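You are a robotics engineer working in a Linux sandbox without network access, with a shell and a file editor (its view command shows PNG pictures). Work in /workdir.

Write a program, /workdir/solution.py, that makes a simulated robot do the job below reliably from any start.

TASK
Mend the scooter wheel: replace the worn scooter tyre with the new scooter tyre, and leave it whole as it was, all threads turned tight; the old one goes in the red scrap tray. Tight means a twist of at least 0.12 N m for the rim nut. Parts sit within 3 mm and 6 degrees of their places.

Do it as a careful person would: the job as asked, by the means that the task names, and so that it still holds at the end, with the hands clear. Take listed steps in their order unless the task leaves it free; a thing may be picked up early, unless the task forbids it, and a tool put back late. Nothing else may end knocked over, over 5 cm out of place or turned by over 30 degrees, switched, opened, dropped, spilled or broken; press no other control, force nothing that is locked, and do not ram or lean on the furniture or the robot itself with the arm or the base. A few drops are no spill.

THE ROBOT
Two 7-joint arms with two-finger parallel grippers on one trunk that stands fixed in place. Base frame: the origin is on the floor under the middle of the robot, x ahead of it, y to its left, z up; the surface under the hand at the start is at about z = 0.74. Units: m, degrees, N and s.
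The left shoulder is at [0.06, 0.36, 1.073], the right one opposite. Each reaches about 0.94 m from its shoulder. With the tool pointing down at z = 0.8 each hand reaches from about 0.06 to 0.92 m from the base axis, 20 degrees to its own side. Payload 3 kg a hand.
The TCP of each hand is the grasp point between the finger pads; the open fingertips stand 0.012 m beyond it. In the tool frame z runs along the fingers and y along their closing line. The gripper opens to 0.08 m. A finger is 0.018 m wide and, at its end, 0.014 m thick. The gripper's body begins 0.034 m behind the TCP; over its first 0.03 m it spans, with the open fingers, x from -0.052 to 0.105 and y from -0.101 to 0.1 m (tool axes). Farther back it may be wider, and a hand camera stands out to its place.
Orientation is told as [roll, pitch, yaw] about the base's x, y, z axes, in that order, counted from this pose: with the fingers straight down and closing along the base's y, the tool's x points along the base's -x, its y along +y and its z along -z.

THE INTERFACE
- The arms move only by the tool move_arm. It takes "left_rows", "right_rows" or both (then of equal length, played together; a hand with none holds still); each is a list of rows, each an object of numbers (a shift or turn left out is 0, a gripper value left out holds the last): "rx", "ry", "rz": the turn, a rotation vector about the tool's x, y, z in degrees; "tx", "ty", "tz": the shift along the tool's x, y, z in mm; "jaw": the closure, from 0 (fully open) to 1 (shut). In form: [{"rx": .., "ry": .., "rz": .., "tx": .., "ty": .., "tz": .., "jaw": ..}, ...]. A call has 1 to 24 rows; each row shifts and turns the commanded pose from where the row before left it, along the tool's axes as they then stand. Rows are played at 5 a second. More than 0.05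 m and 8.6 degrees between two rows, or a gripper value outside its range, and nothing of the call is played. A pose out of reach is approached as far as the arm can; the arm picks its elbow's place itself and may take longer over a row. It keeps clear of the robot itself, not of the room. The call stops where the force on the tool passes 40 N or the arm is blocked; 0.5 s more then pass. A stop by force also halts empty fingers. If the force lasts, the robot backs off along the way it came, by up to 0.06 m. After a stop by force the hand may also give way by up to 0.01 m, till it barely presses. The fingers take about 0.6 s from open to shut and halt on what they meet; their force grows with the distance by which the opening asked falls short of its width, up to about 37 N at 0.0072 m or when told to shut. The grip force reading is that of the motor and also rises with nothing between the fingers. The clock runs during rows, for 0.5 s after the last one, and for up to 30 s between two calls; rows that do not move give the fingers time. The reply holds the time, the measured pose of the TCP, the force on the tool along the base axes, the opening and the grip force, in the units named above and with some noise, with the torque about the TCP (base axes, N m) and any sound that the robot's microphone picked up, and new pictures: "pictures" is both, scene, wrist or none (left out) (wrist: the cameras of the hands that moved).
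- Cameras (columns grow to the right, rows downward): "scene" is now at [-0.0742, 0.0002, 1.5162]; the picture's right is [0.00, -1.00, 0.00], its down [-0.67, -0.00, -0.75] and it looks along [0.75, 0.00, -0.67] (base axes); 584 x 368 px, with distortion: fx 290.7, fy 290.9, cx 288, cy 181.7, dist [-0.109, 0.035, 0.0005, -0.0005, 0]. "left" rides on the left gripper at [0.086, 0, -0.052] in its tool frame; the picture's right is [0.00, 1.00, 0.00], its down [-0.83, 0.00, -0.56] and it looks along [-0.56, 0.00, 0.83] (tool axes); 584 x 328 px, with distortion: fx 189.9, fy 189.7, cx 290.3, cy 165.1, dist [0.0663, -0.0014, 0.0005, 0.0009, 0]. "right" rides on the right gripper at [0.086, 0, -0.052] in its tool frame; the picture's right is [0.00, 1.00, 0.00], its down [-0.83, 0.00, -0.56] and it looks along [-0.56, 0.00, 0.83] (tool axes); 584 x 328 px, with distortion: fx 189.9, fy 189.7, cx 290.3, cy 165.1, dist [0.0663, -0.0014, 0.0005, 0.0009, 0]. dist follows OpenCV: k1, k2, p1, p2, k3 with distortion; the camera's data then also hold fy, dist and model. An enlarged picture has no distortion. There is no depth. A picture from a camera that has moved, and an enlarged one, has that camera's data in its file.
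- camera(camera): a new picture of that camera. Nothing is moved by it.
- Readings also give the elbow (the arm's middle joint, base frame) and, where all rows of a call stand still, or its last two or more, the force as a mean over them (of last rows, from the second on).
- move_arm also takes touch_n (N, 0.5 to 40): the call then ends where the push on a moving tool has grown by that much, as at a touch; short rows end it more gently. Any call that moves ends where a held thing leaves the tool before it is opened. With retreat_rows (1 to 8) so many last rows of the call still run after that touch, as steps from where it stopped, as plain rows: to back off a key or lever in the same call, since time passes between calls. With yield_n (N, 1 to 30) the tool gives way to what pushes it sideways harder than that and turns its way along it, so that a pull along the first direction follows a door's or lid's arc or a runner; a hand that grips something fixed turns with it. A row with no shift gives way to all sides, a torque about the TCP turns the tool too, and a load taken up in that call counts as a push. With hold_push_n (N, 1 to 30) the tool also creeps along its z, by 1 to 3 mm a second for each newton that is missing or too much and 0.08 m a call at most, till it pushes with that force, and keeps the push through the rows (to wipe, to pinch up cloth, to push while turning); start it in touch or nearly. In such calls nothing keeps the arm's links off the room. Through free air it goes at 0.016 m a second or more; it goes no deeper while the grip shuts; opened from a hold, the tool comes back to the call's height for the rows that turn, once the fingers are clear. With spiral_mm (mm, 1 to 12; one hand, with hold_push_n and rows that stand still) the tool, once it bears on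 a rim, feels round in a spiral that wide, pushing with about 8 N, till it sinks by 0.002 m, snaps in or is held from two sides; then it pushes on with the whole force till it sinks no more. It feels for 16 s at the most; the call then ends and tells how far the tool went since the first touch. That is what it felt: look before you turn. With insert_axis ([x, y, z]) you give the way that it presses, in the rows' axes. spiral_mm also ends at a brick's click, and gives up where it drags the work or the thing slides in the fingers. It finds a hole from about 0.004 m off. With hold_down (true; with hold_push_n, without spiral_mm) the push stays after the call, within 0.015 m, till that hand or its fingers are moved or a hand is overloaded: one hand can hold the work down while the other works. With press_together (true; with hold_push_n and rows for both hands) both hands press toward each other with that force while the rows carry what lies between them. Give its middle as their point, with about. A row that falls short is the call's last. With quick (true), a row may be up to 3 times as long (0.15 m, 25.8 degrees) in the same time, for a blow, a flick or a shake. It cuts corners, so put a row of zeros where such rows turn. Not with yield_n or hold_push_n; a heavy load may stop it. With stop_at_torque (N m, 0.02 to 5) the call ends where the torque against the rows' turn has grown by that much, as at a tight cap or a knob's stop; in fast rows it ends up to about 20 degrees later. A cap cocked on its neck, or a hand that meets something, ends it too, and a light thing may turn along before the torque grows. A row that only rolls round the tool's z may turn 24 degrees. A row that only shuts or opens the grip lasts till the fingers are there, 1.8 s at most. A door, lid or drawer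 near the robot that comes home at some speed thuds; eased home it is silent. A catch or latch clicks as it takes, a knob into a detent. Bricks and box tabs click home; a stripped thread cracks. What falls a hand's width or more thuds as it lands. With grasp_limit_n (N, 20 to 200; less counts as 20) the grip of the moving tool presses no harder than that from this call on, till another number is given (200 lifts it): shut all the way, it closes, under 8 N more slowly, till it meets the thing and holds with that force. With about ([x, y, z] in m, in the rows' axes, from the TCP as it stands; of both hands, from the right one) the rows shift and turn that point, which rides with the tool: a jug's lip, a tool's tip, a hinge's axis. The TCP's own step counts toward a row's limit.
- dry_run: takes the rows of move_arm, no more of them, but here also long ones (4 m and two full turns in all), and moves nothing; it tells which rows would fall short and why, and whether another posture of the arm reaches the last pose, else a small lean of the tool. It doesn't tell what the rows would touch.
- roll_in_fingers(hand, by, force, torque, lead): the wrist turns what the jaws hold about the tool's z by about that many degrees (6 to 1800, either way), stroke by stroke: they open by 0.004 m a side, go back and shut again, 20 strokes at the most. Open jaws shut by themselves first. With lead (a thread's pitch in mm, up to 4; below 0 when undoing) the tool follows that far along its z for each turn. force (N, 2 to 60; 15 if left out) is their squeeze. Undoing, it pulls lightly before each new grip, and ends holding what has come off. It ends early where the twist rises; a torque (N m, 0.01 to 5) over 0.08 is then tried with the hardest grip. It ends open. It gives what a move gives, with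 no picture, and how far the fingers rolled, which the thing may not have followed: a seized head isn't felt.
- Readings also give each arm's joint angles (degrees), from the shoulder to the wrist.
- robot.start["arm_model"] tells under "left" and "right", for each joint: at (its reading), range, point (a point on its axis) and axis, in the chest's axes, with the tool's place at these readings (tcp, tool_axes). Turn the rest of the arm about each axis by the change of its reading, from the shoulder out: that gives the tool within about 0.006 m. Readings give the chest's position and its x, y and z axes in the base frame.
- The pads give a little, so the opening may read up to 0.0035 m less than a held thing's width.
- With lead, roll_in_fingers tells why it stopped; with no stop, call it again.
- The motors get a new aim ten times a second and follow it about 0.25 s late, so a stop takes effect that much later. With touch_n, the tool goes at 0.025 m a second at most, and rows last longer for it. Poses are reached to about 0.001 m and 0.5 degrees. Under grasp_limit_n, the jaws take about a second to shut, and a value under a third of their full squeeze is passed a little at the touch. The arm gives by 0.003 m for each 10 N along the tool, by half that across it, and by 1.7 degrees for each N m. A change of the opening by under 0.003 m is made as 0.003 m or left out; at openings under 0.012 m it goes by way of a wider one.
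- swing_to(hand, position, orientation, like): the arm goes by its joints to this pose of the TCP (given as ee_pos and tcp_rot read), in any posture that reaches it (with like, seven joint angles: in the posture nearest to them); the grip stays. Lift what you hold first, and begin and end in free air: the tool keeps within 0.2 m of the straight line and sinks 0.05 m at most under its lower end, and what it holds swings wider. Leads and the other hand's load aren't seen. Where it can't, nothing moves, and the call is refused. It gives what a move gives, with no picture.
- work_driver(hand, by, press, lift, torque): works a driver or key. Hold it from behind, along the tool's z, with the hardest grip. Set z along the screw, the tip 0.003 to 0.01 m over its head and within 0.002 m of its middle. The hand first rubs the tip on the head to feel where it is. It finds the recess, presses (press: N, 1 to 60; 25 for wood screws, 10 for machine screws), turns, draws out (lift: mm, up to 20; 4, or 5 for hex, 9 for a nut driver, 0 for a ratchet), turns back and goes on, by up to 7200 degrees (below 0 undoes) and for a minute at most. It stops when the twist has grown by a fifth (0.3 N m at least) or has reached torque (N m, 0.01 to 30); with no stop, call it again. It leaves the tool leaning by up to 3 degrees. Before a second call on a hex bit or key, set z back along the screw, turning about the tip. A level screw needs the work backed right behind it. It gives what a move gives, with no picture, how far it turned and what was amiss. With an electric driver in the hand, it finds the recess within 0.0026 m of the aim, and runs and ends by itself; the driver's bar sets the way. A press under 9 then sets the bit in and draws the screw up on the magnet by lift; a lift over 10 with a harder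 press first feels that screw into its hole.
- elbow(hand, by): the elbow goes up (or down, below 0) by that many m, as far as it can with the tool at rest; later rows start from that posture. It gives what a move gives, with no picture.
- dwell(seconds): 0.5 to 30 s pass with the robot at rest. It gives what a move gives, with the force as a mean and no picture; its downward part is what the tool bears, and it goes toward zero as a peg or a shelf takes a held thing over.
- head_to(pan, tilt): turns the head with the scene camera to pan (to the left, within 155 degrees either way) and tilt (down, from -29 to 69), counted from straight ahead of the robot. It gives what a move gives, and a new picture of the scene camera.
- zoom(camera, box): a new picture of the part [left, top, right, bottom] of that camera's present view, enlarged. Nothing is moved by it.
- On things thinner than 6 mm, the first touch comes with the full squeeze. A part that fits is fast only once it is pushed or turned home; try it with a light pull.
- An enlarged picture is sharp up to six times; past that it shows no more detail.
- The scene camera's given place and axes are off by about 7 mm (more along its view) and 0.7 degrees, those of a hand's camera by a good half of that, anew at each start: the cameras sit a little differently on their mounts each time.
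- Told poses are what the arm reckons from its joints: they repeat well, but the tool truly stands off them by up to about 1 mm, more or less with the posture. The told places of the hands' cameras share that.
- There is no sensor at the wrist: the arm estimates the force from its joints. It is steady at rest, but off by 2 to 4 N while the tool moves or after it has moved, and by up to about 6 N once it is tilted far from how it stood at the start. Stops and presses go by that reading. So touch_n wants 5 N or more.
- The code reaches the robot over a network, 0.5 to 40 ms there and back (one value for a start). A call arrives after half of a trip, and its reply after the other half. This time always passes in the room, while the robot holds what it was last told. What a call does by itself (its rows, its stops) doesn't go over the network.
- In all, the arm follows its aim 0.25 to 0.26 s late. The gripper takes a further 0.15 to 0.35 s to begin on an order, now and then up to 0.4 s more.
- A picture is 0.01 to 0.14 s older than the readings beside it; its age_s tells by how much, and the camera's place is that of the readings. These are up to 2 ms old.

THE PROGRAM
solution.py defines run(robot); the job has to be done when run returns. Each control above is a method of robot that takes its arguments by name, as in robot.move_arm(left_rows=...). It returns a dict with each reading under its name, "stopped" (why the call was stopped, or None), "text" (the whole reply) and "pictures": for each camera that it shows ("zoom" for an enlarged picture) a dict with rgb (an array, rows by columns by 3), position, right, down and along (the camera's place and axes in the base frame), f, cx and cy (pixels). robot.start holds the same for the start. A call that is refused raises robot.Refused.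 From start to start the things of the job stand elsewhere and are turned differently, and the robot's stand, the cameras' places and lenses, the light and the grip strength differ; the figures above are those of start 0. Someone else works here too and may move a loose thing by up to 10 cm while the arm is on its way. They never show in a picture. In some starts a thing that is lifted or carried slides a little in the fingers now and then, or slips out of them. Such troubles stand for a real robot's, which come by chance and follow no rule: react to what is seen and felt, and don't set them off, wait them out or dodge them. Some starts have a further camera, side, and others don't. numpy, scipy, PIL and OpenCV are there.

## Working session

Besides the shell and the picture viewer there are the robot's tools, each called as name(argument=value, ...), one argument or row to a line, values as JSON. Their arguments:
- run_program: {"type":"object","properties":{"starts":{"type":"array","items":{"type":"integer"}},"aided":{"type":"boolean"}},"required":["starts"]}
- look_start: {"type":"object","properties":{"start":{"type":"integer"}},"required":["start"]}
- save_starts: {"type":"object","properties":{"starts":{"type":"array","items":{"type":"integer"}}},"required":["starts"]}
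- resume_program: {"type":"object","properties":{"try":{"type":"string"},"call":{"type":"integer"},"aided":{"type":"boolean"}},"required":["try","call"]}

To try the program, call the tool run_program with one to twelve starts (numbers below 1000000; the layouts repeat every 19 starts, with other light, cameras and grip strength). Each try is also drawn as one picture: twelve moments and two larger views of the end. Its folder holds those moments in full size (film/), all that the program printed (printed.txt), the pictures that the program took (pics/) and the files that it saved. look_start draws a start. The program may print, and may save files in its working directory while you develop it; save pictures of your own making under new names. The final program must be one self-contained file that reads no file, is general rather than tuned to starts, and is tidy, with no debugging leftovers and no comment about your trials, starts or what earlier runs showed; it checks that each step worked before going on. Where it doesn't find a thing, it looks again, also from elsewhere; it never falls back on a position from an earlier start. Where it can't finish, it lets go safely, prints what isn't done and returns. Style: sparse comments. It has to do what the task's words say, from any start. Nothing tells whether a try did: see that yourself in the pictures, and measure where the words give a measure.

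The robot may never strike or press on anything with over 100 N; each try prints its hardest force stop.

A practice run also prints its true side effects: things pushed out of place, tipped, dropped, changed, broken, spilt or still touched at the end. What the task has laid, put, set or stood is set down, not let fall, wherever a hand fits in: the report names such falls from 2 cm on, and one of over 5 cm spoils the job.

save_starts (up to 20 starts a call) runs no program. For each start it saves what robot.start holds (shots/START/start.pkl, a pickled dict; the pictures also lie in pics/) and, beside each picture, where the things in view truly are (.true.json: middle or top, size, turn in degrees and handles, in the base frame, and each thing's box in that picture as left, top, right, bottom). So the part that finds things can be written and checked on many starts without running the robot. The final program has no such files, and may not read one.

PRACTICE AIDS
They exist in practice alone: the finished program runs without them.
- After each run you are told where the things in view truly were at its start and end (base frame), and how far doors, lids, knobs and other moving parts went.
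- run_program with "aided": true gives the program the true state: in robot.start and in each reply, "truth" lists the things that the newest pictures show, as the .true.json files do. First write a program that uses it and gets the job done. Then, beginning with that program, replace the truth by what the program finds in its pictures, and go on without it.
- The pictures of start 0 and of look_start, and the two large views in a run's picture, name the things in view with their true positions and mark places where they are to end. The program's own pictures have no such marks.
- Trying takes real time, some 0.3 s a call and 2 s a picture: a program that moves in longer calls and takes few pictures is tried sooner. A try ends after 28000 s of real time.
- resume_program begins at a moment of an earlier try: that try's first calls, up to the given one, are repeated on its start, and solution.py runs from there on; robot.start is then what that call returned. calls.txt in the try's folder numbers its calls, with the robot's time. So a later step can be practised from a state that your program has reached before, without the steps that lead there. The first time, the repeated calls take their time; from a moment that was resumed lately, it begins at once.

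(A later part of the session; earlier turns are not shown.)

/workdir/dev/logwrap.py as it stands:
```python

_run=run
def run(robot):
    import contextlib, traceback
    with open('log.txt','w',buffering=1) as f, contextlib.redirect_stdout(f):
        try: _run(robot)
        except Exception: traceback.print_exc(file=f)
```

```bash
cd /workdir && wc -l src/*.py && cat dev/build.sh && diff -r dev/src_v2 src | head -500
```

```text
  269 src/a_core.py
  105 src/b_shapes.py
  183 src/c_vision.py
  228 src/d_bench.py
  197 src/e_motion.py
  407 src/f_handling.py
  151 src/g_job.py
 1540 total
#!/bin/bash
# build.sh            -> clean solution;  build.sh dev [extra files] -> with logging
cd /workdir; cat src/*.py > solution.py
if [ "$1" = dev ]; then shift; cat dev/devwrap.py "$@" dev/logwrap.py >> solution.py; fi
python3 -c "import ast;ast.parse(open('/workdir/solution.py').read())" && wc -l solution.py
diff -r dev/src_v2/a_core.py src/a_core.py
130a131,132
> WRIST_JOINT = 0.055 * unit(grid([-1, -0.4, 0.4, 1], [-1, -0.4, 0.4, 1], [-1, -0.3]))
> 
135a138,144
> def hand_gap(points):
>     """Rough distance from the palm and the wrist of points in the tool's frame."""
>     x, y, z = np.moveaxis(points, -1, 0)
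>     sideways = np.minimum(np.maximum(abs(x) - 0.033, abs(y) - 0.104), np.hypot(x, y) - 0.052)
>     return np.maximum(sideways, z + 0.043)
> 
> 
172c181
<         self.shunned = []
---
>         self.shunned, self.knocks = [], 0
202a212,217
>     def wrist(self, pose):
>         """Where the last joint but one is: behind the hand, and off its axis toward the shoulder."""
>         along = pose[..., :3, 2]
>         behind = pose[..., :3, 3] - 0.207 * along
>         return behind + 0.088 * unit(np.cross(along, np.cross(self.shoulder - behind, along)))
> 
205,208c220
<         along = pose[..., :3, 2]
<         wrist = pose[..., :3, 3] - 0.207 * along - self.shoulder
<         axial = (wrist * along).sum(-1)
<         return 0.7193 - np.hypot(axial, norm(wrist - axial[..., None] * along, axis=-1) - 0.088)
---
>         return 0.7193 - norm(self.wrist(pose) - self.shoulder, axis=-1)
231c243
<                 raise Mishap(stopped)
---
>                 raise Mishap(stopped) if dropped else self.knock(stopped)
234a247,252
> 
>     def knock(self, report):
>         """Keeps the hand from where it met something unforeseen; the third time ends the job."""
>         self.shunned += 3 * [self.pose]
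>         self.knocks += 1
>         return (Mishap if self.knocks < 3 else Failed)(report)
diff -r dev/src_v2/d_bench.py src/d_bench.py
15c15
<         self.squeeze = 0.0 if opening > widths[1] else 0.08
---
>         self.squeeze = 0.0 if opening > widths[0] else 0.08
79c79,80
<     head_grips = [Grip(0.0245, 0.024, (0.012, 0.018), aside=aside) for aside in (-0.004, 0, 0.004)]
---
>     end_grips = [Grip(height, 0.025, (0.012, 0.021), 15, lean, aside)
>                  for height, lean in ((0.0255, 0), (-0.0035, 180)) for aside in (-0.005, 0, 0.005)]
83c84
<     odd_grips = head_grips + side_grips
---
>     odd_grips = end_grips + side_grips
158a160,170
> 
>     def tips(self):
>         """The upper ends of the thin things, which could slip between the points that stand for a hand."""
>         return np.array([thing.pose[:3, 3] + thing.shape.height * thing.pose[:3, 2]
>                          for thing in self.things() if thing.shape in (HUB, STUD, NUT)])
> 
>     def secure(self, places):
>         """Whether a nut at each place would be well in from the edge of the rim or of the table."""
>         inner = self.cells[self.inset > 0.04, None, :2]
>         return np.where(places[:, 2] > TABLE + 0.06, norm((places - self.wheel[:3, 3])[:, :2], axis=1) < 0.048,
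>                         norm(inner - places[:, :2], axis=-1).min(0) < 0.01)
diff -r dev/src_v2/e_motion.py src/e_motion.py
10a11,16
>     def gaps(self, arm, tools, body, without=None):
>         """For each tool pose, distances between the bench and the arm's end, with the body's points in the tool."""
>         tips, wrists = self.bench.tips(), arm.wrist(tools)[:, None]
>         return np.hstack([self.bench.gap(np.hstack([apply(tools, body), wrists + WRIST_JOINT]), without),
>                           hand_gap(apply(inv(tools), tips)) - 0.005, norm(tips - wrists, axis=-1) - 0.06])
> 
22,23c28,30
<         for back, rise in ((0, 0), (0.01, 0), (0.025, 0), (HOVER, 0), (HOVER, 0.035)):
<             gap = self.bench.gap(apply(raised(backed(tools[live], back), rise), hand), part)
---
>         for back, rise in ((0, 0), (0, 0.003), (0.01, 0), (0.025, 0), (HOVER, 0), (HOVER, 0.035)):
>             gap = self.gaps(arm, raised(backed(tools[live], back), rise), hand, part)
>             cost[live] += 2 * bool(back or rise) * lack(gap.min(1) / 0.003, 1) ** 2
25c32
<                 gap = np.minimum(gap, part.shape.gap(apply(backed(inv(hold), back), hand)))
---
>                 gap[:, :len(hand)] = np.minimum(gap[:, :len(hand)], part.shape.gap(apply(backed(inv(hold), back), hand)))
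48c55
<             if self.bench.gap(apply(across, body), arm.part).min() > 0.012:
---
>             if self.gaps(arm, across, body, arm.part).min() > 0.012:
80c87
<         cramped = self.bench.gap(apply(raised(tools, -self.bench.headroom()), hand_points(0.08))).min(1) < 0.02
---
>         cramped = self.gaps(arm, raised(tools, -self.bench.headroom()), hand_points(0.08)).min(1) < 0.02
diff -r dev/src_v2/f_handling.py src/f_handling.py
5c5
< AWKWARD = 11
---
> AWKWARD, HOPELESS = 11, 14
9a10,11
> ATTITUDES = np.concatenate([turns(15), combine(turns(30), spin(np.outer([20, 35, 50], Y)), turns(45))]) @ DOWN
> FINGERTIP = Grip(0, 0.08, (0, 0), then=shift([0, 0.0465, -0.012]))
31a34
>         part.lost = part.lost or part.fallen
57c60
<             part.lost = part.lost or part.shape is NUT
---
>             part.fallen = True
71a75,104
>     def pushes(self, nut):
>         """Clear shifts that would bring a nut more into the open, best first."""
>         def cramped(place):
>             tools = shift(place + 0.006 * Z) @ ATTITUDES
>             return sum(np.isinf(self.mover.costs(arm, tools, 0.026, nut)).sum() + 100 * norm(place - arm.shoulder)
>                        for arm in self.arms)
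> 
>         skin, now = apply(raised(nut.pose, 0.003), NUT.skin) - nut.centre, cramped(nut.centre)
>         ends = nut.centre + np.vstack([corners(length, 0, 16) for length in (0.012, 0.035)])
>         ends = [(cramped(end), end) for end in ends[self.bench.secure(ends)]
>                 if self.bench.gap(skin + np.linspace(nut.centre, end, 5)[1:, None], nut).min() > -0.002]
>         return [end - nut.centre for value, end in sorted(ends, key=itemgetter(0)) if value < now]
> 
>     def push_out(self, nut):
>         """Pushes a nut with one fingertip; False where there is no room for that."""
>         behind = shift(grid([-0.02, -0.025], [-0.005, 0, 0.005], [-0.002, 0.004]))
>         for push, arm in itertools.product(self.pushes(nut), self.arms):
>             stroke = shift(np.linspace(0, push + 0.005 * unit(push), 5))
>             tools = combine(shift(nut.centre), spin(Z * heading(push)), behind, ATTITUDES @ DOWN, FINGERTIP.tool)
>             tools = tools[np.isfinite(self.mover.costs(arm, tools, 0.08))]
>             cost = sum(self.mover.costs(arm, along @ tools, 0.08, nut) for along in stroke) if len(tools) else []
>             if np.isfinite(cost).any():
>                 start = tools[cost.argmin()]
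>                 self.mover.visit(arm, backed(start, HOVER), 0.08)
>                 arm.grip = FINGERTIP
>                 self.reach_in(arm, start)
>                 arm.move(stroke[-1] @ start, 0.003, touch_n=8)
>                 return True
>         return False
> 
224a258,259
>             if cost > HOPELESS and part.shape is NUT and self.push_out(part):
>                 raise Mishap('the jaws could not get round it, so it was pushed aside')
diff -r dev/src_v2/g_job.py src/g_job.py
107,108c107
<     def scrap_tyre(self):
<         self.handler.bring(self.worn, Seat(self.bench.tray, 0.004, slack=0.025))
---
>     def gather(self):
110a110,114
> 
>     def scrap_tyre(self):
>         self.gather()
>         self.handler.bring(self.worn, Seat(self.bench.tray, 0.004, slack=0.025))
>         self.gather()
```

```bash
cd /workdir && cat src/a_core.py src/b_shapes.py
```

```text
"""Mend the scooter wheel: trim, nuts, rim half and worn tyre come off, then all goes back on with the new tyre.

Poses are 4 x 4 matrices in the base frame (m, degrees). A part's frame is at the middle of its foot, z up its axis.
"""
import contextlib
import itertools
from operator import itemgetter

import cv2
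import numpy as np
from numpy.linalg import inv, norm
from scipy.optimize import least_squares
from scipy.spatial.transform import Rotation

TABLE = 0.74
HOVER = 0.045
X, Y, Z = np.eye(3)
DOWN = np.diag([-1.0, 1.0, -1.0, 1.0])


class Failed(Exception):
    """A step cannot be done."""


class Mishap(Exception):
    """A part left the fingers or its place, or the hand met something; the step is tried again."""


# ---------------------------------------------------------------- geometry

def shift(offset):
    offset = np.asarray(offset, float)
    pose = np.tile(np.eye(4), offset.shape[:-1] + (1, 1))
    pose[..., :3, 3] = offset
    return pose


def spin(vector):
    pose = shift(np.zeros(np.shape(vector)))
    pose.reshape(-1, 4, 4)[:, :3, :3] = Rotation.from_rotvec(np.reshape(vector, (-1, 3)), degrees=True).as_matrix()
    return pose


def nudge(change):
    """The small motion given as (x, y, z in mm, turn about x, y, z in degrees)."""
    return shift(change[..., :3] / 1000) @ spin(change[..., 3:])


def turns(step, span=360):
    return spin(np.arange(0, span, step)[:, None] * Z)


def combine(*sets):
    """Every product of one pose from each set."""
    poses = np.eye(4)[None]
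    for further in sets:
        poses = (poses[:, None] @ np.reshape(further, (-1, 4, 4))).reshape(-1, 4, 4)
    return poses


def raised(pose, height):
    return shift(Z * height) @ pose


def backed(tool, distance):
    return tool @ shift(-Z * distance)


def upright(pose):
    return shift(pose[:3, 3]) @ spin(Z * heading(pose[:3, 0]))


def apply(pose, points):
    return points @ np.swapaxes(pose[..., :3, :3], -1, -2) + pose[..., None, :3, 3]


def unit(vector):
    return vector / np.maximum(norm(vector, axis=-1, keepdims=True), 1e-12)


def wrap(angle, period=360.0):
    return (angle + period / 2) % period - period / 2


def heading(vector):
    return np.degrees(np.arctan2(vector[..., 1], vector[..., 0]))


def tilt(pose):
    return np.degrees(np.arccos(np.clip(pose[..., 2, 2], -1, 1)))


def apart(a, b, axes=3):
    return norm(a[..., :axes, 3] - b[..., :axes, 3], axis=-1)


def askew(a, b):
    return np.degrees(np.arccos(np.clip(((a[..., :3, :3] * b[..., :3, :3]).sum((-1, -2)) - 1) / 2, -1, 1)))


def lack(value, wanted):
    return np.maximum(wanted - value, 0)


def grid(*axes):
    return np.stack(np.meshgrid(*axes, indexing='ij'), -1).reshape(-1, len(axes)).astype(float)


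def patch(centre, radius, step, heights):
    span = np.arange(-radius, radius + step / 2, step)
    return grid(centre[0] + span, centre[1] + span, heights)


# ---------------------------------------------------------------- arms

def finger_sections(width, side):
    sections = [(0.012, 0.013), (0.004, 0.013), (-0.005, 0.015), (-0.014, 0.019), (-0.024, 0.023), (-0.034, 0.027)]
    return [grid(np.linspace(-0.009, 0.009, 5), side * (width / 2 + np.linspace(0, thick, 3)), [z])
            for z, thick in sections]


HAND_BODY = np.vstack([grid(np.linspace(-0.02, 0.02, 5), np.linspace(-0.09, 0.09, 19), [-0.034]),
                       grid([-0.028, 0, 0.028], np.linspace(-0.102, 0.102, 13), [-0.044]),
                       grid([-0.033, 0.033], np.linspace(-0.104, 0.104, 9), [-0.07, -0.1]),
                       grid([-0.052, -0.04, 0.052], [-0.03, 0, 0.03], [-0.043]),
                       grid([-0.052, 0.052], [-0.03, 0, 0.03], [-0.07, -0.11, -0.16]),
                       grid([-0.065, 0, 0.065], [-0.05, 0, 0.05], [-0.207]),
                       *[grid([x], [-0.022, 0, 0.022], [z])
                         for x, z in ((0.075, -0.058), (0.098, -0.044), (0.112, -0.066))]])

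WRIST_JOINT = 0.055 * unit(grid([-1, -0.4, 0.4, 1], [-1, -0.4, 0.4, 1], [-1, -0.3]))


def hand_points(width):
    return np.vstack(finger_sections(width, -1) + finger_sections(width, 1) + [HAND_BODY])


def hand_gap(points):
    """Rough distance from the palm and the wrist of points in the tool's frame."""
    x, y, z = np.moveaxis(points, -1, 0)
    sideways = np.minimum(np.maximum(abs(x) - 0.033, abs(y) - 0.104), np.hypot(x, y) - 0.052)
    return np.maximum(sideways, z + 0.043)


def closure(width):
    return float(np.clip(1 - width / 0.08, 0, 1))


def rows_along(way):
    steps = inv(way[:-1]) @ way[1:]
    values = np.c_[1000 * steps[:, :3, 3], Rotation.from_matrix(steps[:, :3, :3]).as_rotvec(degrees=True)]
    return [dict(zip(('tx', 'ty', 'tz', 'rx', 'ry', 'rz'), row)) for row in values.tolist()]


class Link:
    """The robot, its newest readings and the last sound that it heard."""

    def __init__(self, robot):
        self.robot, self.state, self.sound = robot, dict(robot.start), ''

    def call(self, control, **arguments):
        try:
            reply = getattr(self.robot, control)(**arguments)
        except self.robot.Refused as refusal:
            raise Mishap(f'{control} was refused: {refusal}') from refusal
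        self.state.update(reply)
        self.sound = next((text for text in reply['text'].splitlines() if text.startswith('heard')), self.sound)
        return reply


class Arm:
    """An arm, with the part it holds, the grip used and the part's pose in the tool's frame (hold)."""

    def __init__(self, link, name):
        self.link, self.name = link, name
        self.side = 1 if name == 'left' else -1
        self.shoulder = np.array([0.06, 0.36 * self.side, 1.073])
        self.rest = shift([0.36, 0.56 * self.side, 1.08]) @ DOWN
        self.camera = Camera(link, name, self)
        self.part = self.grip = self.hold = self.posture = None
        self.shunned, self.knocks = [], 0

    def reading(self, name):
        return np.array(self.link.state[f'{self.name}_{name}'], float)

    @property
    def pose(self):
        pose = shift(self.reading('ee_pos'))
        pose[:3, :3] = Rotation.from_euler('xyz', self.reading('tcp_rot'), degrees=True).as_matrix()
        return pose @ DOWN

    @property
    def width(self):
        return float(self.reading('width'))

    def above(self, pose):
        return self.pose[2, 3] - pose[2, 3]

    def mid_yaw(self, pose):
        return heading(pose[..., :3, 3] - self.shoulder) - 45 * self.side

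    def split(self, pose):
        """Position, lean and yaw of a tool pose, the yaw counted within the wrist's range."""
        lean = unit(np.cross(-Z, pose[..., :3, 2])) * (180 - tilt(pose))[..., None]
        yaw = self.mid_yaw(pose) + wrap(heading((spin(-lean) @ pose @ DOWN)[..., :3, 0]) - self.mid_yaw(pose))
        return np.concatenate([pose[..., :3, 3], lean, yaw[..., None]], -1)

    def twist(self, pose):
        """How far the last joint is from the middle of its range."""
        return self.split(pose)[..., 6] - self.mid_yaw(pose)

    def wrist(self, pose):
        """Where the last joint but one is: behind the hand, and off its axis toward the shoulder."""
        along = pose[..., :3, 2]
        behind = pose[..., :3, 3] - 0.207 * along
        return behind + 0.088 * unit(np.cross(along, np.cross(self.shoulder - behind, along)))

    def spare(self, pose):
        """How much farther the arm could stretch."""
        return 0.7193 - norm(self.wrist(pose) - self.shoulder, axis=-1)

    def way(self, start, goal, step):
        a, b = self.split(start), self.split(goal)
        change = b - a
        q = np.linspace(a, b, int(max(norm(change[:3]) / step, (norm(change[3:6]) + abs(change[6])) / 8)) + 2)
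        return shift(q[:, :3]) @ spin(q[:, 3:6]) @ spin(q[:, 6:] * Z) @ DOWN

    def reaches(self, way):
        rows = rows_along(way[np.unique(np.linspace(0, len(way) - 1, 25).astype(int))])
        return 'every row is in reach' in self.link.call('dry_run', **{f'{self.name}_rows': rows})['text']

    def play(self, rows, **options):
        """Plays rows; True where a touch that was asked for ended them."""
        for first in range(0, len(rows), 24):
            stopped = self.link.call('move_arm', **{f'{self.name}_rows': rows[first:first + 24]}, **options)['stopped']
            dropped = 'left the tool' in (stopped or '')
            if self.part:
                self.part.pose = self.pose @ self.hold
                if dropped or not self.grip.holds(self.width):
                    self.part.fallen, self.part = True, None
                    raise Mishap('it slipped out of the fingers')
            if stopped and (dropped or 'touch_n' not in options):
                raise Mishap(stopped) if dropped else self.knock(stopped)
            if stopped:
                return True
        return False

    def knock(self, report):
        """Keeps the hand from where it met something unforeseen; the third time ends the job."""
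        self.shunned += 3 * [self.pose]
        self.knocks += 1
        return (Mishap if self.knocks < 3 else Failed)(report)

    def move(self, goal, step=0.04, **options):
        return self.play(rows_along(self.way(self.pose, goal, step)), **options)

    def lower(self, goal, step, force):
        """Goes down toward the goal till the tool bears, and leaves no push on it."""
        if not self.move(goal, step, touch_n=force):
            self.move(raised(self.pose, self.above(goal)))

    def jaws(self, width, force=200):
        self.play([{'jaw': closure(width)}], grasp_limit_n=force)
        return self.width

    def withdraw(self):
        start = self.pose
        clear = backed(start, 0.008)
        self.play(rows_along(self.way(start, clear, 0.003)) + rows_along(self.way(clear, backed(start, HOVER), 0.013)))


# ---------------------------------------------------------------- shapes (mm)

def ring(radius, z, count, bulge=0.0, centre=(0, 0)):
    """Edge samples (place, direction, bulge); with a bulge, the edge is the outline of a tube that thick."""
    angle = np.linspace(0, 2 * np.pi, count, endpoint=False)
    cos, sin, one = np.cos(angle), np.sin(angle), np.ones(count)
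    return np.c_[centre[0] + radius * cos, centre[1] + radius * sin, z * one, -sin, cos, 0 * one, bulge * one]


def line(start, end, count, bulge=0.0):
    places = np.linspace(start, end, count + 2)[1:-1]
    return np.c_[places, np.tile(np.r_[unit(np.subtract(end, start)), bulge], (count, 1))]


def flanks(radius, low, high, count):
    return np.vstack([line(Z * low, Z * high, count, side * radius) for side in (-1, 1)])


def corners(radius, z, sides, first=0.0):
    return apply(spin(Z * first), ring(radius, z, sides)[:, :3])


def polygon(points, count):
    return np.vstack([line(a, b, count) for a, b in zip(points, np.roll(points, 1, 0))])


class Shape:
    """A round or square body with a profile of (radius, height) points, and the edges that pictures show of it."""
    CELL, PAD = 0.00025, 0.03

    def __init__(self, profile, *edges, period=0, square=False, slack=0.7):
        profile = np.array(profile) / 1000
        self.radius, self.height = profile.max(0)
        self.period, self.square, self.slack = period, square, slack / 1000
        self.middle = shift(Z * self.height / 2)
        self.flip = self.middle @ spin(Y * 180) @ inv(self.middle)
        self.skin = np.vstack([ring(r, z, 8 + int(400 * r))[:, :3] for r, z in profile])
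        size = np.array([self.height + 2 * self.PAD, self.radius + self.PAD]) / self.CELL
        solid = np.zeros(size.astype(int), np.uint8)
        cv2.fillPoly(solid, [np.round((profile + [0, self.PAD]) / self.CELL).astype(np.int32)], 1)
        self.field = self.CELL * (cv2.distanceTransform(1 - solid, cv2.DIST_L2, 5)
                                  - cv2.distanceTransform(solid, cv2.DIST_L2, 5))
        if edges:
            edges = np.vstack(edges)
            self.places, self.directions, self.bulges = edges[:, :3] / 1000, edges[:, 3:6], edges[:, 6:] / 1000
            self.shown = self.sight_table()

    def across(self, points):
        return (np.maximum if self.square else np.hypot)(abs(points[..., 0]), abs(points[..., 1]))

    def gap(self, points):
        """Signed distance from the body of points in its frame; rough beyond PAD."""
        row, column = (points[..., 2] + self.PAD) / self.CELL + 0.5, self.across(points) / self.CELL + 0.5
        near_row, near_column = np.clip(row, 0, len(self.field) - 1), np.minimum(column, self.field.shape[1] - 1)
        beyond = np.maximum(abs(row - near_row), column - near_column)
        return self.field[near_row.astype(int), near_column.astype(int)] + self.CELL * beyond

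    def sight_table(self):
        polar, azimuth = np.radians(grid(np.arange(2.5, 180, 5), np.arange(-175, 180, 10))).T
        sight = np.c_[np.sin(polar) * np.cos(azimuth), np.sin(polar) * np.sin(azimuth), np.cos(polar)][:, None]
        places = self.places + self.bulges * unit(np.cross(self.directions, sight))
        shown = True
        for distance in np.geomspace(0.001, 2 * self.radius + self.height, 28):
            shown = shown & (self.gap(places + distance * sight) > -0.0006)
        return shown.reshape(36, 36, -1)

    def edges(self, eyes, stride=1):
        """Places, directions and visibility of the edges, for eyes given in the body's frame."""
        index = np.arange(0, len(self.places), stride)
        sight = unit(eyes[..., None, :] - self.places[index])
        places = self.places[index] + self.bulges[index] * unit(np.cross(self.directions[index], sight))
        polar = (np.arccos(sight[..., 2]) * 35.999 / np.pi).astype(int)
        azimuth = (18 + np.arctan2(sight[..., 1], sight[..., 0]) * 17.999 / np.pi).astype(int)
        return places, self.directions[index], self.shown[polar, azimuth, index]


STUDS = np.array([[24, 24], [-24, -24], [24, -24], [-24, 24]])

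TRIM = Shape([(54, 0), (57, 0), (50, 25.3), (47, 28), (17, 28), (17, 42), (15, 44), (0, 44), (0, 25), (6.3, 25),
              (6.3, 17), (9.5, 17), (9.5, 25), (47, 24)],
             ring(41.9, 28, 48), ring(36, 28, 48), ring(47, 28, 24), ring(50, 25.3, 24), ring(57, 0, 48),
             ring(15, 44, 16), ring(17, 42, 16), flanks(17, 28, 42, 3),
             ring(54, 0, 36), ring(9.5, 17, 16), ring(6.3, 17, 16))
RIM = Shape([(43.3, 0), (47.3, 0), (49, 12), (63, 12), (63, 16), (15, 16), (15, 28), (6.5, 28), (6.5, 12), (43.3, 12)],
            ring(63, 15, 60), ring(63, 12, 40), ring(15, 27, 20), ring(7.5, 27.5, 12), ring(6.5, 12, 12),
            ring(47.3, 0.3, 28), ring(43.3, 0.3, 28),
            *[ring(4.7, z, 12, centre=stud) for stud in STUDS for z in (12, 16)], period=90)
NUT = Shape([(4.2, 0), (9.5, 0), (9.5, 1.6), (7.9, 2.2), (7.9, 20), (7.2, 22), (4.2, 22)],
            ring(9.5, 0.6, 28), ring(4.25, 0, 16), polygon(corners(4.9, 22, 6), 3), polygon(corners(8, 22, 6), 4),
            *[line(foot, foot + 18 * Z, 5) for foot in corners(8.4, 2, 6)], period=60)
TYRE = Shape([(50, 2), (56, 0), (79, 0), (92, 6), (99, 20), (99, 30), (92, 44), (79, 50), (56, 50), (50, 48)],
             ring(49.5, 47.5, 60), ring(49.5, 3, 40), ring(75.2, 26.8, 80, bulge=25), ring(66.7, 50, 30), slack=2.3)
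NUT_SET = Shape([(0, 0), (6, 0), (6, 30), (0, 30)],
                *[ring(r, z, 16, centre=stud) for stud in STUDS for r, z in ((9.5, 0.6), (7.5, 22), (4.5, 22))],
                slack=1.0)
HUB = Shape([(0, 0), (63, 0), (63, 30), (48, 30), (48, 53), (6, 53), (6, 112), (4.5, 114), (0, 114)])
STUD = Shape([(0, 0), (4, 0), (4, 100), (0, 100)])
PLATE = Shape([(0, 0), (75, 0), (75, 9), (0, 9)], square=True)
CARD = Shape([(0, 0), (330, 0), (300, 270), (0, 270)], square=True)
TRAY = Shape([(0, 0), (120, 0), (120, 28), (115, 28), (115, 4), (0, 4)],
             *[polygon(corners(half * np.sqrt(2), z, 4, 45), 20) for half, z in ((120, 28), (115, 28), (120, 0))],
             period=90, square=True)
TRAY_BULK = Shape([(0, 0), (123, 0), (123, 31), (112, 31), (112, 4), (0, 4)], square=True)
```

```bash
cd /workdir && cat src/c_vision.py src/d_bench.py
```

```text
# ---------------------------------------------------------------- pictures

class View:
    """A picture with its camera, and how far each pixel is from an edge of each direction."""
    BINS = 12

    def __init__(self, picture, mount):
        self.rgb = picture['rgb']
        self.size = np.array(self.rgb.shape[1::-1])
        self.focal = np.array([picture['f'], picture.get('fy', picture['f'])])
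        self.centre = np.array([picture['cx'], picture['cy']])
        self.lens = np.array(picture.get('dist', np.zeros(5)), float)
        self.told = shift(picture['position'])
        axes = np.column_stack([picture[name] for name in ('right', 'down', 'along')])
        self.told[:3, :3] = Rotation.from_matrix(axes).as_matrix()
        self.pose = self.told @ mount
        self.covered = np.zeros(self.rgb.shape[:2], np.uint8)
        self.image = cv2.GaussianBlur(self.rgb.astype(np.float32), (0, 0), 1.0)
        self.tint = self.image / (self.image.sum(2, keepdims=True) + 20)
        self.find_edges()

    def find_edges(self):
        dx, dy = (cv2.Sobel(self.image, cv2.CV_32F, *order, scale=1 / 8) for order in ((1, 0), (0, 1)))
        grain = np.percentile(np.hypot(dx, dy), 30)
        self.faint = np.maximum(0.012 * (cv2.GaussianBlur(self.image, (0, 0), 8) + 30), float(min(3.5 * grain, 3)))
        dx, dy = dx / self.faint, dy / self.faint
        channel = (dx ** 2 + dy ** 2).argmax(2)[..., None]
        dx, dy = (np.take_along_axis(d, channel, 2)[..., 0] for d in (dx, dy))
        edge = cv2.Canny(np.int16(100 * dx), np.int16(100 * dy), 100, 180, L2gradient=True) > 0
        direction = np.arctan2(dx, -dy) * self.BINS / np.pi
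        self.distance = np.stack([
            cv2.distanceTransform(np.uint8(~edge | (abs(wrap(direction - k, self.BINS)) > 1.2)), cv2.DIST_L2, 3)
            for k in range(self.BINS)]).clip(0, 1000)

    def pixels(self, local):
        flat = local[..., :2] / np.maximum(local[..., 2:], 1e-3)
        if self.lens.any():
            square = np.minimum((flat ** 2).sum(-1, keepdims=True), 4)
            flat = flat * (1 + square * (self.lens[0] + square * self.lens[1]))
        return flat * self.focal + self.centre

    def project(self, points):
        return self.pixels(apply(inv(self.pose), points))

    def inside(self, pixels, border=2):
        return ((pixels >= border) & (pixels < self.size - 1 - border)).all(-1)

    def sample(self, layer, points):
        column, row = np.moveaxis(np.clip(self.project(points) + 0.5, 0, self.size - 1).astype(int), -1, 0)
        return layer[row, column]

    def cover(self, points):
        cv2.fillConvexPoly(self.covered, cv2.convexHull(self.project(points).astype(np.int32)), 1)

    def trace(self, places, directions, local):
        """Pixels, picture directions and depths of edge samples whose frame is at local in the camera's."""
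        points = apply(local, places)
        pixels = self.pixels(points)
        ahead = self.pixels(points + 1e-4 * directions @ np.swapaxes(local[..., :3, :3], -1, -2))
        return pixels, ahead - pixels, points[..., 2]

    def match(self, shape, poses, slack, stride=1):
        """For each pose, how many edge samples the picture bears out, and how many it should."""
        local = inv(self.pose) @ poses
        places, directions, shown = shape.edges(inv(local)[..., :3, 3], stride)
        pixels, along, depth = self.trace(places, directions, local)
        column, row = np.moveaxis(np.clip(pixels + 0.5, 0, self.size - 1).astype(int), -1, 0)
        k = np.round(np.arctan2(along[..., 1], along[..., 0]) * self.BINS / np.pi).astype(int)
        reach = np.maximum(max(slack, shape.slack) * self.focal[0] / np.maximum(depth, 0.03), 2.2)
        hit, clutter = (np.maximum(1 - (self.distance[(k + turn) % self.BINS, row, column] / reach) ** 2, 0)
                        for turn in (0, self.BINS // 2))
        inside = self.inside(pixels)
        seen = shown & inside & (self.covered[row, column] == 0)
        return (seen * hit * (1 - 0.3 * clutter)).sum(-1), seen.sum(-1) + 0.5 * (shown & ~inside).sum(-1)

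    def snap(self, shape, pose, slack):
        """Pairs edge samples with the picture's edges near them: (places, pixels, normals)."""
        local = inv(self.pose) @ pose
        places, directions, shown = shape.edges(inv(local)[:3, 3])
        pixels, along, depth = self.trace(places, directions, local)
        normals = unit(along[:, ::-1] * [-1, 1])
        reach = np.clip(slack * self.focal[0] / np.median(depth), 2.0, 12.0)
        offsets = np.arange(-reach - 1, reach + 1.1, 0.25)
        comb = (pixels[:, None] + offsets[:, None] * normals[:, None]).astype(np.float32)
        profile = cv2.remap(self.image, comb, None, cv2.INTER_CUBIC, borderMode=cv2.BORDER_REPLICATE)
        column, row = np.clip(pixels + 0.5, 0, self.size - 1).astype(int).T
        slope = (abs(profile[:, 6:] - profile[:, :-6]) / self.faint[row, column, None]).max(2) / 1.5
        inner, offsets = slope[:, 1:-1], offsets[4:-4]
        peak = (inner >= slope[:, :-2]) & (inner >= slope[:, 2:]) & (inner > 1)
        choice = (peak * np.sqrt(inner) * np.exp(-(offsets / reach) ** 2)).argmax(1)
        good = shown & peak.any(1) & self.inside(pixels, 4) & (self.covered[row, column] == 0)
        return places[good], (pixels + offsets[choice, None] * normals)[good], normals[good]

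    def misses(self, pairs, local):
        places, pixels, normals = pairs
        return ((self.pixels(apply(local, places)) - pixels) * normals).sum(1)


class Camera:
    """The head's or a hand's camera; mount is how it truly sits against what is told."""

    def __init__(self, link, name, arm=None):
        self.link, self.name, self.arm, self.mount = link, name, arm, np.eye(4)
        self.frame = self.whole()
        self.fixing = inv(arm.pose) @ self.frame.told if arm else None

    def whole(self):
        self.frame = View(self.link.call('camera', camera=self.name)['pictures'][self.name], self.mount)
        return self.frame

    def look(self, centre, radius):
        """An enlarged view of a ball, with the fingers marked."""
        if self.arm:
            self.frame.pose = self.arm.pose @ self.fixing @ self.mount
        axes = self.frame.pose[:3, :2].T
        pixels = self.frame.project(centre + radius * np.vstack([axes, -axes]))
        low = np.clip(pixels.min(0), 0, self.frame.size - 40)
        box = np.r_[low, np.clip(pixels.max(0), low + 40, self.frame.size)].astype(int).tolist()
        view = View(self.link.call('zoom', camera=self.name, box=box)['pictures']['zoom'], self.mount)
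        for side in (-1, 1) if self.arm else ():
            sections = finger_sections(self.arm.width, side)
            for pair in zip(sections, sections[1:]):
                view.cover(apply(self.arm.pose, np.vstack(pair)))
        return view


def score(shape, views, poses, slack=0.0, stride=1):
    poses = np.reshape(poses, (-1, 4, 4))
    sums = [sum(np.array(view.match(shape, batch, slack, stride)) for view in views)
            for batch in np.array_split(poses, len(poses) // 1000 + 1)]
    hits, expected = np.concatenate(sums, 1)
    return hits / np.maximum(expected, 0.3 * len(views) * len(shape.places) / stride)


def polish(shape, views, frame, offset, spread):
    """Moves the frame, within its spread, till the edges of the shape at frame @ offset lie on the pictures'."""
    change = np.zeros(6)
    for slack in (0.0012, 0.0006):
        pairs = [view.snap(shape, frame @ nudge(change * spread) @ offset, slack) for view in views]

        def misses(x):
            pose = frame @ nudge(x * spread) @ offset
            return np.concatenate([view.misses(p, inv(view.pose) @ pose) for view, p in zip(views, pairs)] + [x])

        change = least_squares(misses, change, loss='cauchy', max_nfev=20).x
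    return frame @ nudge(change * spread)


def search(shape, views, frames, spread, offset=np.eye(4), keep=24):
    """The best (score, pose) of the shape at frame @ offset, for frames near the given ones."""
    random, spread = np.random.default_rng(0), np.array(spread, float)
    frames, scale = np.reshape(frames, (-1, 4, 4)), 1.0
    for _ in range(7):
        if len(frames) <= keep:
            copies = np.repeat(frames, 30 * keep // len(frames), 0)
            frames = np.concatenate([frames, copies @ nudge(random.normal(size=(len(copies), 6)) * spread * scale)])
            scale *= 0.65
        slack = 0.0015 * scale * spread[:3].max()
        scores = score(shape, views, frames @ offset, slack, 3 if len(frames) > 5000 else 1)
        frames = frames[np.argsort(-scores)[:keep]]
    pose = polish(shape, views, frames[0], offset, spread) @ offset
    return score(shape, views, pose)[0], pose


def calibrate(views, frame, offset, spread, mount_spread):
    """Fits a camera's mount, and the frame within its spread, to views of the trim at frame @ offset."""
    scale, change = np.r_[mount_spread, spread], np.zeros(12)
    poses = [search(TRIM, [view], frame, (7, 7, 4, 0, 0, 0), offset)[1] for view in views]
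    for slack in (0.001, 0.001, 0.0006):
        pairs = [view.snap(TRIM, pose, slack) for view, pose in zip(views, poses)]

        def misses(x):
            mount, pose = nudge((x * scale)[:6]), frame @ nudge((x * scale)[6:]) @ offset
            return np.concatenate([v.misses(p, inv(v.told @ mount) @ pose) for v, p in zip(views, pairs)] + [2 * x])

        change = least_squares(misses, change, loss='soft_l1').x
        mount, moved = nudge((change * scale)[:6]), frame @ nudge((change * scale)[6:])
        poses = [moved @ offset] * len(views)
        for view in views:
            view.pose = view.told @ mount
    return score(TRIM, views, poses[0])[0], mount, moved


# ---------------------------------------------------------------- parts and bench

LEANS = (0, -20, 20, -35, 35, -50, 50)
LYING = 95


class Grip:
    """A way to hold a part: the tool's pose in the part's frame, good every step degrees round the part's axis."""

    def __init__(self, height, opening, widths, step=15, lean=0, aside=0.0, then=np.eye(4), risk=0.0):
        self.tool = shift([aside, 0, height]) @ DOWN @ spin(Y * lean) @ then
        self.opening, self.widths, self.step, self.lean, self.risk = opening, widths, step, lean, risk
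        self.squeeze = 0.0 if opening > widths[0] else 0.08

    def holds(self, width):
        return self.widths[0] < width < self.widths[1]


class Thing:
    def __init__(self, shape, pose):
        self.shape, self.pose, self.lost = shape, pose, False

    @property
    def centre(self):
        return (self.pose @ self.shape.middle)[:3, 3]

    def gap(self, points):
        return self.shape.gap(apply(inv(self.pose), points))

    def beside(self, points):
        """Level distance from the thing's outline."""
        level = abs(apply(inv(upright(self.pose @ self.shape.middle)), points)[:, :2])
        if self.shape.square:
            return norm(lack(self.shape.radius, level), axis=1)
        return norm(level, axis=1) - self.shape.radius


class Part(Thing):
    """A part of the wheel: its seat is that high over the table, and it is guided for entry above the seat."""
    pull, settle, rests, under_grips, skew_grips = 15, 0.0, [(0,)], [], []

    def __init__(self, name, pose):
        super().__init__(self.shape, pose)
        self.name, self.home, self.spot, self.fallen = name, Seat(Thing(self.shape, pose), 0), None, False

    @property
    def stands(self):
        return not self.lost and tilt(self.pose) < 3 and abs(self.pose[2, 3] - TABLE) < 0.003


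class Trim(Part):
    shape, seat, entry, pull = TRIM, 0.090, 0.016, 35
    grips = [Grip(0.0425, 0.052, (0.030, 0.036))]
    odd_grips = [Grip(0.0455 if lean else 0.0425, 0.052, (0.029, 0.036), lean=lean) for lean in LEANS]
    under_grips = [Grip(0.0115, 0.034, (0.017, 0.024), lean=180)]

    @staticmethod
    def coloured(red, green, blue):
        return abs(red - blue) < 0.07


class Rim(Part):
    shape, seat, entry = RIM, 0.068, 0.034
    grips = [Grip(0.0305, 0.042, (0.027, 0.032), step=90)]
    odd_grips = [Grip(0.0335 if lean else 0.0305, 0.044, (0.026, 0.032), lean=lean) for lean in LEANS]
    under_grips = [Grip(-0.002, 0.048, (0.055, 0.068), lean=180)]

    @staticmethod
    def coloured(red, green, blue):
        return blue - red > 0.09


class Nut(Part):
    shape, seat, entry, pull = NUT, 0.092, 0.008, 11
    tight, pitch = 0.0843, 0.00125
    grips = [Grip(0.0245, 0.0225, (0.013, 0.017), step=60)]
    end_grips = [Grip(height, 0.025, (0.012, 0.021), 15, lean, aside)
                 for height, lean in ((0.0255, 0), (-0.0035, 180)) for aside in (-0.005, 0, 0.005)]
    side_grips = [Grip(0.011 + 0.006 * np.sign(90 - lean), 0.026, (0.012, 0.021), 15, lean, aside, then)
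                  for lean in (15, 30, 40, 50, 60, 70, 80, 90, 105, 120, 135, 150, 165, 180)
                  for aside in (0, 0.0085) if not aside or 20 < lean < 160 for then in turns(180)]
    odd_grips = end_grips + side_grips
    skew_grips = [Grip(0.011, 0.006 + abs(turn[:2, 0]) @ (0.019, 0.022), (0.012, 0.03), 360, 90, 0,
                       turn @ spin(Y * lean) @ shift([slide / 1000, 0, -0.007]), risk=(slide / 9) ** 4)
                  for turn in turns(15) for lean in (-45, -25, 0, 25) for slide in (-11, -7, -3, 3, 7, 11)]
    righting = [grip.tool for grip in side_grips if 50 <= grip.lean <= 65 + 5 * np.sign(grip.tool[2, 0])]
    rests = [(0, 12, 24), (LYING,), (70, 120), (180,)]

    @staticmethod
    def coloured(red, green, blue):
        return green - blue > 0.14


class Tyre(Part):
    shape, seat, entry, pull = TYRE, 0.030, 0.024, 25
    settle = 0.0055  # not pressed home: it settles by its own weight
    grips = [Grip(0.0515, 0.066, (0.070, 0.078), step=3, lean=lean) for lean in (20, 26, 32, 36)]
    odd_grips = [Grip(0.0515, 0.06, (0.069, 0.078), lean=lean) for lean in (-20, 0, 20, 32)]
    coloured = staticmethod(Trim.coloured)


class Seat:
    """Where a part belongs: that high over a thing's foot, and within slack of its axis."""

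    def __init__(self, base, height, slack=0.003):
        self.base, self.height, self.slack = base, height, slack

    @property
    def pose(self):
        return raised(self.base.pose, self.height)

    def holds(self, part):
        off = inv(self.pose) @ part.pose
        return norm(off[:2, 3]) < self.slack and off[2, 3] < 0.0025 and tilt(off) < 4 and not part.fallen


class Bench:
    """The table and what stands on it."""

    def __init__(self, wheel, tray, view):
        self.tray, self.parts, self.blocked, self.kept_clear = Thing(TRAY_BULK, tray), [], [], []
        self.set_wheel(wheel)
        self.map_table(view)

    def set_wheel(self, wheel):
        self.wheel, self.hub = wheel, Thing(HUB, wheel)
        self.studs = [Thing(STUD, wheel @ shift(np.r_[place, 0] / 1000)) for place in STUDS]
        card = Thing(CARD, shift(wheel[:3, 3] + [0.52, 0.03, 0]))
        self.fixtures = [Thing(PLATE, wheel), self.hub, card, self.tray] + self.studs

    def map_table(self, view):
        """Finds the top's outline from its colour: cells on it, and how far each is in from the edge."""
        cells = patch(self.wheel[:3, 3], 0.8, 0.01, [TABLE])
        size = round(len(cells) ** 0.5)
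        tint = view.sample(view.tint, cells)
        usual = np.median(tint[abs(norm(cells - self.wheel[:3, 3], axis=1) - 0.15) < 0.02], axis=0)
        bare = (norm(tint - usual, axis=1) < 0.05) & view.inside(view.project(cells))
        bare = cv2.morphologyEx(np.uint8(bare).reshape(size, size), cv2.MORPH_OPEN, np.ones((3, 3)))
        _, labels, facts, _ = cv2.connectedComponentsWithStats(bare)
        largest = np.uint8(labels == 1 + facts[1:, cv2.CC_STAT_AREA].argmax())
        top = cv2.fillConvexPoly(np.zeros_like(bare), cv2.convexHull(cv2.findNonZero(largest)), 1)
        inset = 0.01 * cv2.distanceTransform(top, cv2.DIST_L2, 5).ravel() - 0.03
        self.cells, self.inset = cells[inset > 0], inset[inset > 0]

    def things(self, without=None):
        return [thing for thing in self.fixtures + self.parts if thing is not without and not thing.lost]

    def gap(self, points, without=None):
        """Distance from the table and the things on it; beyond 0.04 it may be overstated."""
        flat = points.reshape(-1, 3)
        gap = flat[:, 2] - TABLE
        for thing in self.things(without):
            bound = 0.04 + np.hypot(thing.shape.radius * (1.42 if thing.shape.square else 1), thing.shape.height / 2)
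            x, y, _ = thing.centre
            near = np.flatnonzero((abs(flat[:, 0] - x) < bound) & (abs(flat[:, 1] - y) < bound))
            gap[near] = np.minimum(gap[near], thing.gap(flat[near]))
        return gap.reshape(points.shape[:-1])

    def tips(self):
        """The upper ends of the thin things, which could slip between the points that stand for a hand."""
        return np.array([thing.pose[:3, 3] + thing.shape.height * thing.pose[:3, 2]
                         for thing in self.things() if thing.shape in (HUB, STUD, NUT)])

    def secure(self, places):
        """Whether a nut at each place would be well in from the edge of the rim or of the table."""
        inner = self.cells[self.inset > 0.04, None, :2]
        return np.where(places[:, 2] > TABLE + 0.06, norm((places - self.wheel[:3, 3])[:, :2], axis=1) < 0.048,
                        norm(inner - places[:, :2], axis=-1).min(0) < 0.01)

    def headroom(self):
        """How far a part whose place is not known may stand up from what is known."""
        return max((1.2 * part.shape.radius for part in self.parts if part.lost), default=0)

    def in_sight(self, points, eyes, without=None):
        sight = unit(eyes - points)
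        return self.gap(points + np.geomspace(0.014, 0.2, 28)[:, None, None] * sight, without).min(0) > 0

    def room(self, part, places):
        """Level distance from the part, set at these places, to the wheel, the other things and their spots."""
        others = [other for other in self.parts if other is not part]
        others += [Thing(other.shape, other.spot) for other in others if other.spot is not None]
        others += [Thing(TYRE, self.wheel)] + self.fixtures + self.blocked + self.kept_clear
        return np.min([other.beside(places) for other in others], axis=0) - part.shape.radius

    def spots(self, part, arm, worker, count):
        """Free places where the arm could leave a part for the worker, best first, and their drawbacks."""
        room, inset = self.room(part, self.cells), self.inset - part.shape.radius
        leaving, taking = (hand.spare(shift(self.cells + 0.03 * Z) @ DOWN) for hand in (arm, worker))
        distance = norm(self.cells - self.wheel[:3, 3], axis=1)
        cost = (distance + 3 * lack(distance, 0.22) + 4 * lack(self.inset, 0.12) + 6 * lack(room, 0.035)
                + 3 * lack(np.minimum(leaving, taking), 0.07))
        cost[(room < max(0.012, 0.035 - part.shape.radius)) | (inset < 0.004) | (taking < 0.012)] = np.inf
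        chosen, costs = [], []
        while len(chosen) < count and np.isfinite(cost.min()):
            chosen.append(cost.argmin())
            costs.append(cost.min())
            cost[norm(self.cells - self.cells[chosen[-1]], axis=1) < 0.06] = np.inf
        return shift(self.cells[chosen]), np.array(costs)

    def borne(self, part, points):
        """Those of the points where the middle of a fallen part could be."""
        gap = self.gap(points, part)
        return points[(gap > 0.003) & (gap < max(part.shape.height / 2 + 0.007, 0.6 * part.shape.radius))]

    def threaded(self, part):
        """Places for the middle of a part that has come down over a free stud or over the axle."""
        taken = [self.stud_of(other) for other in self.things(part)]
        pegs = [stud for stud in self.studs if stud not in taken] if part.shape is NUT else [self.hub]
        heights = part.seat + part.shape.height / 2 + np.arange(-0.009, 0.02, 0.003)
        return np.vstack([peg.pose[:3, 3] + np.outer(heights, Z) for peg in pegs])

    def admits(self, part, pose):
        """Whether the part could be at that pose: not sunk into anything, and not just one of its kind."""
        centre = Thing(part.shape, pose).centre
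        twin = any(other.shape is part.shape and norm(other.centre - centre) < other.shape.height / 2
                   for other in self.things(part))
        return not twin and np.percentile(self.gap(apply(pose, part.shape.skin), part), 25) > -0.01

    def parked(self, part):
        return part.stands and self.room(part, part.centre[None])[0] > 0.008

    def stud_of(self, part):
        """The stud that a nut sits on, if any."""
        if part.shape is NUT and tilt(part.pose) < 10 and part.pose[2, 3] < TABLE + Nut.seat + 0.003:
            return next((stud for stud in self.studs if apart(stud.pose, part.pose, 2) < 0.004), None)
        return None
```

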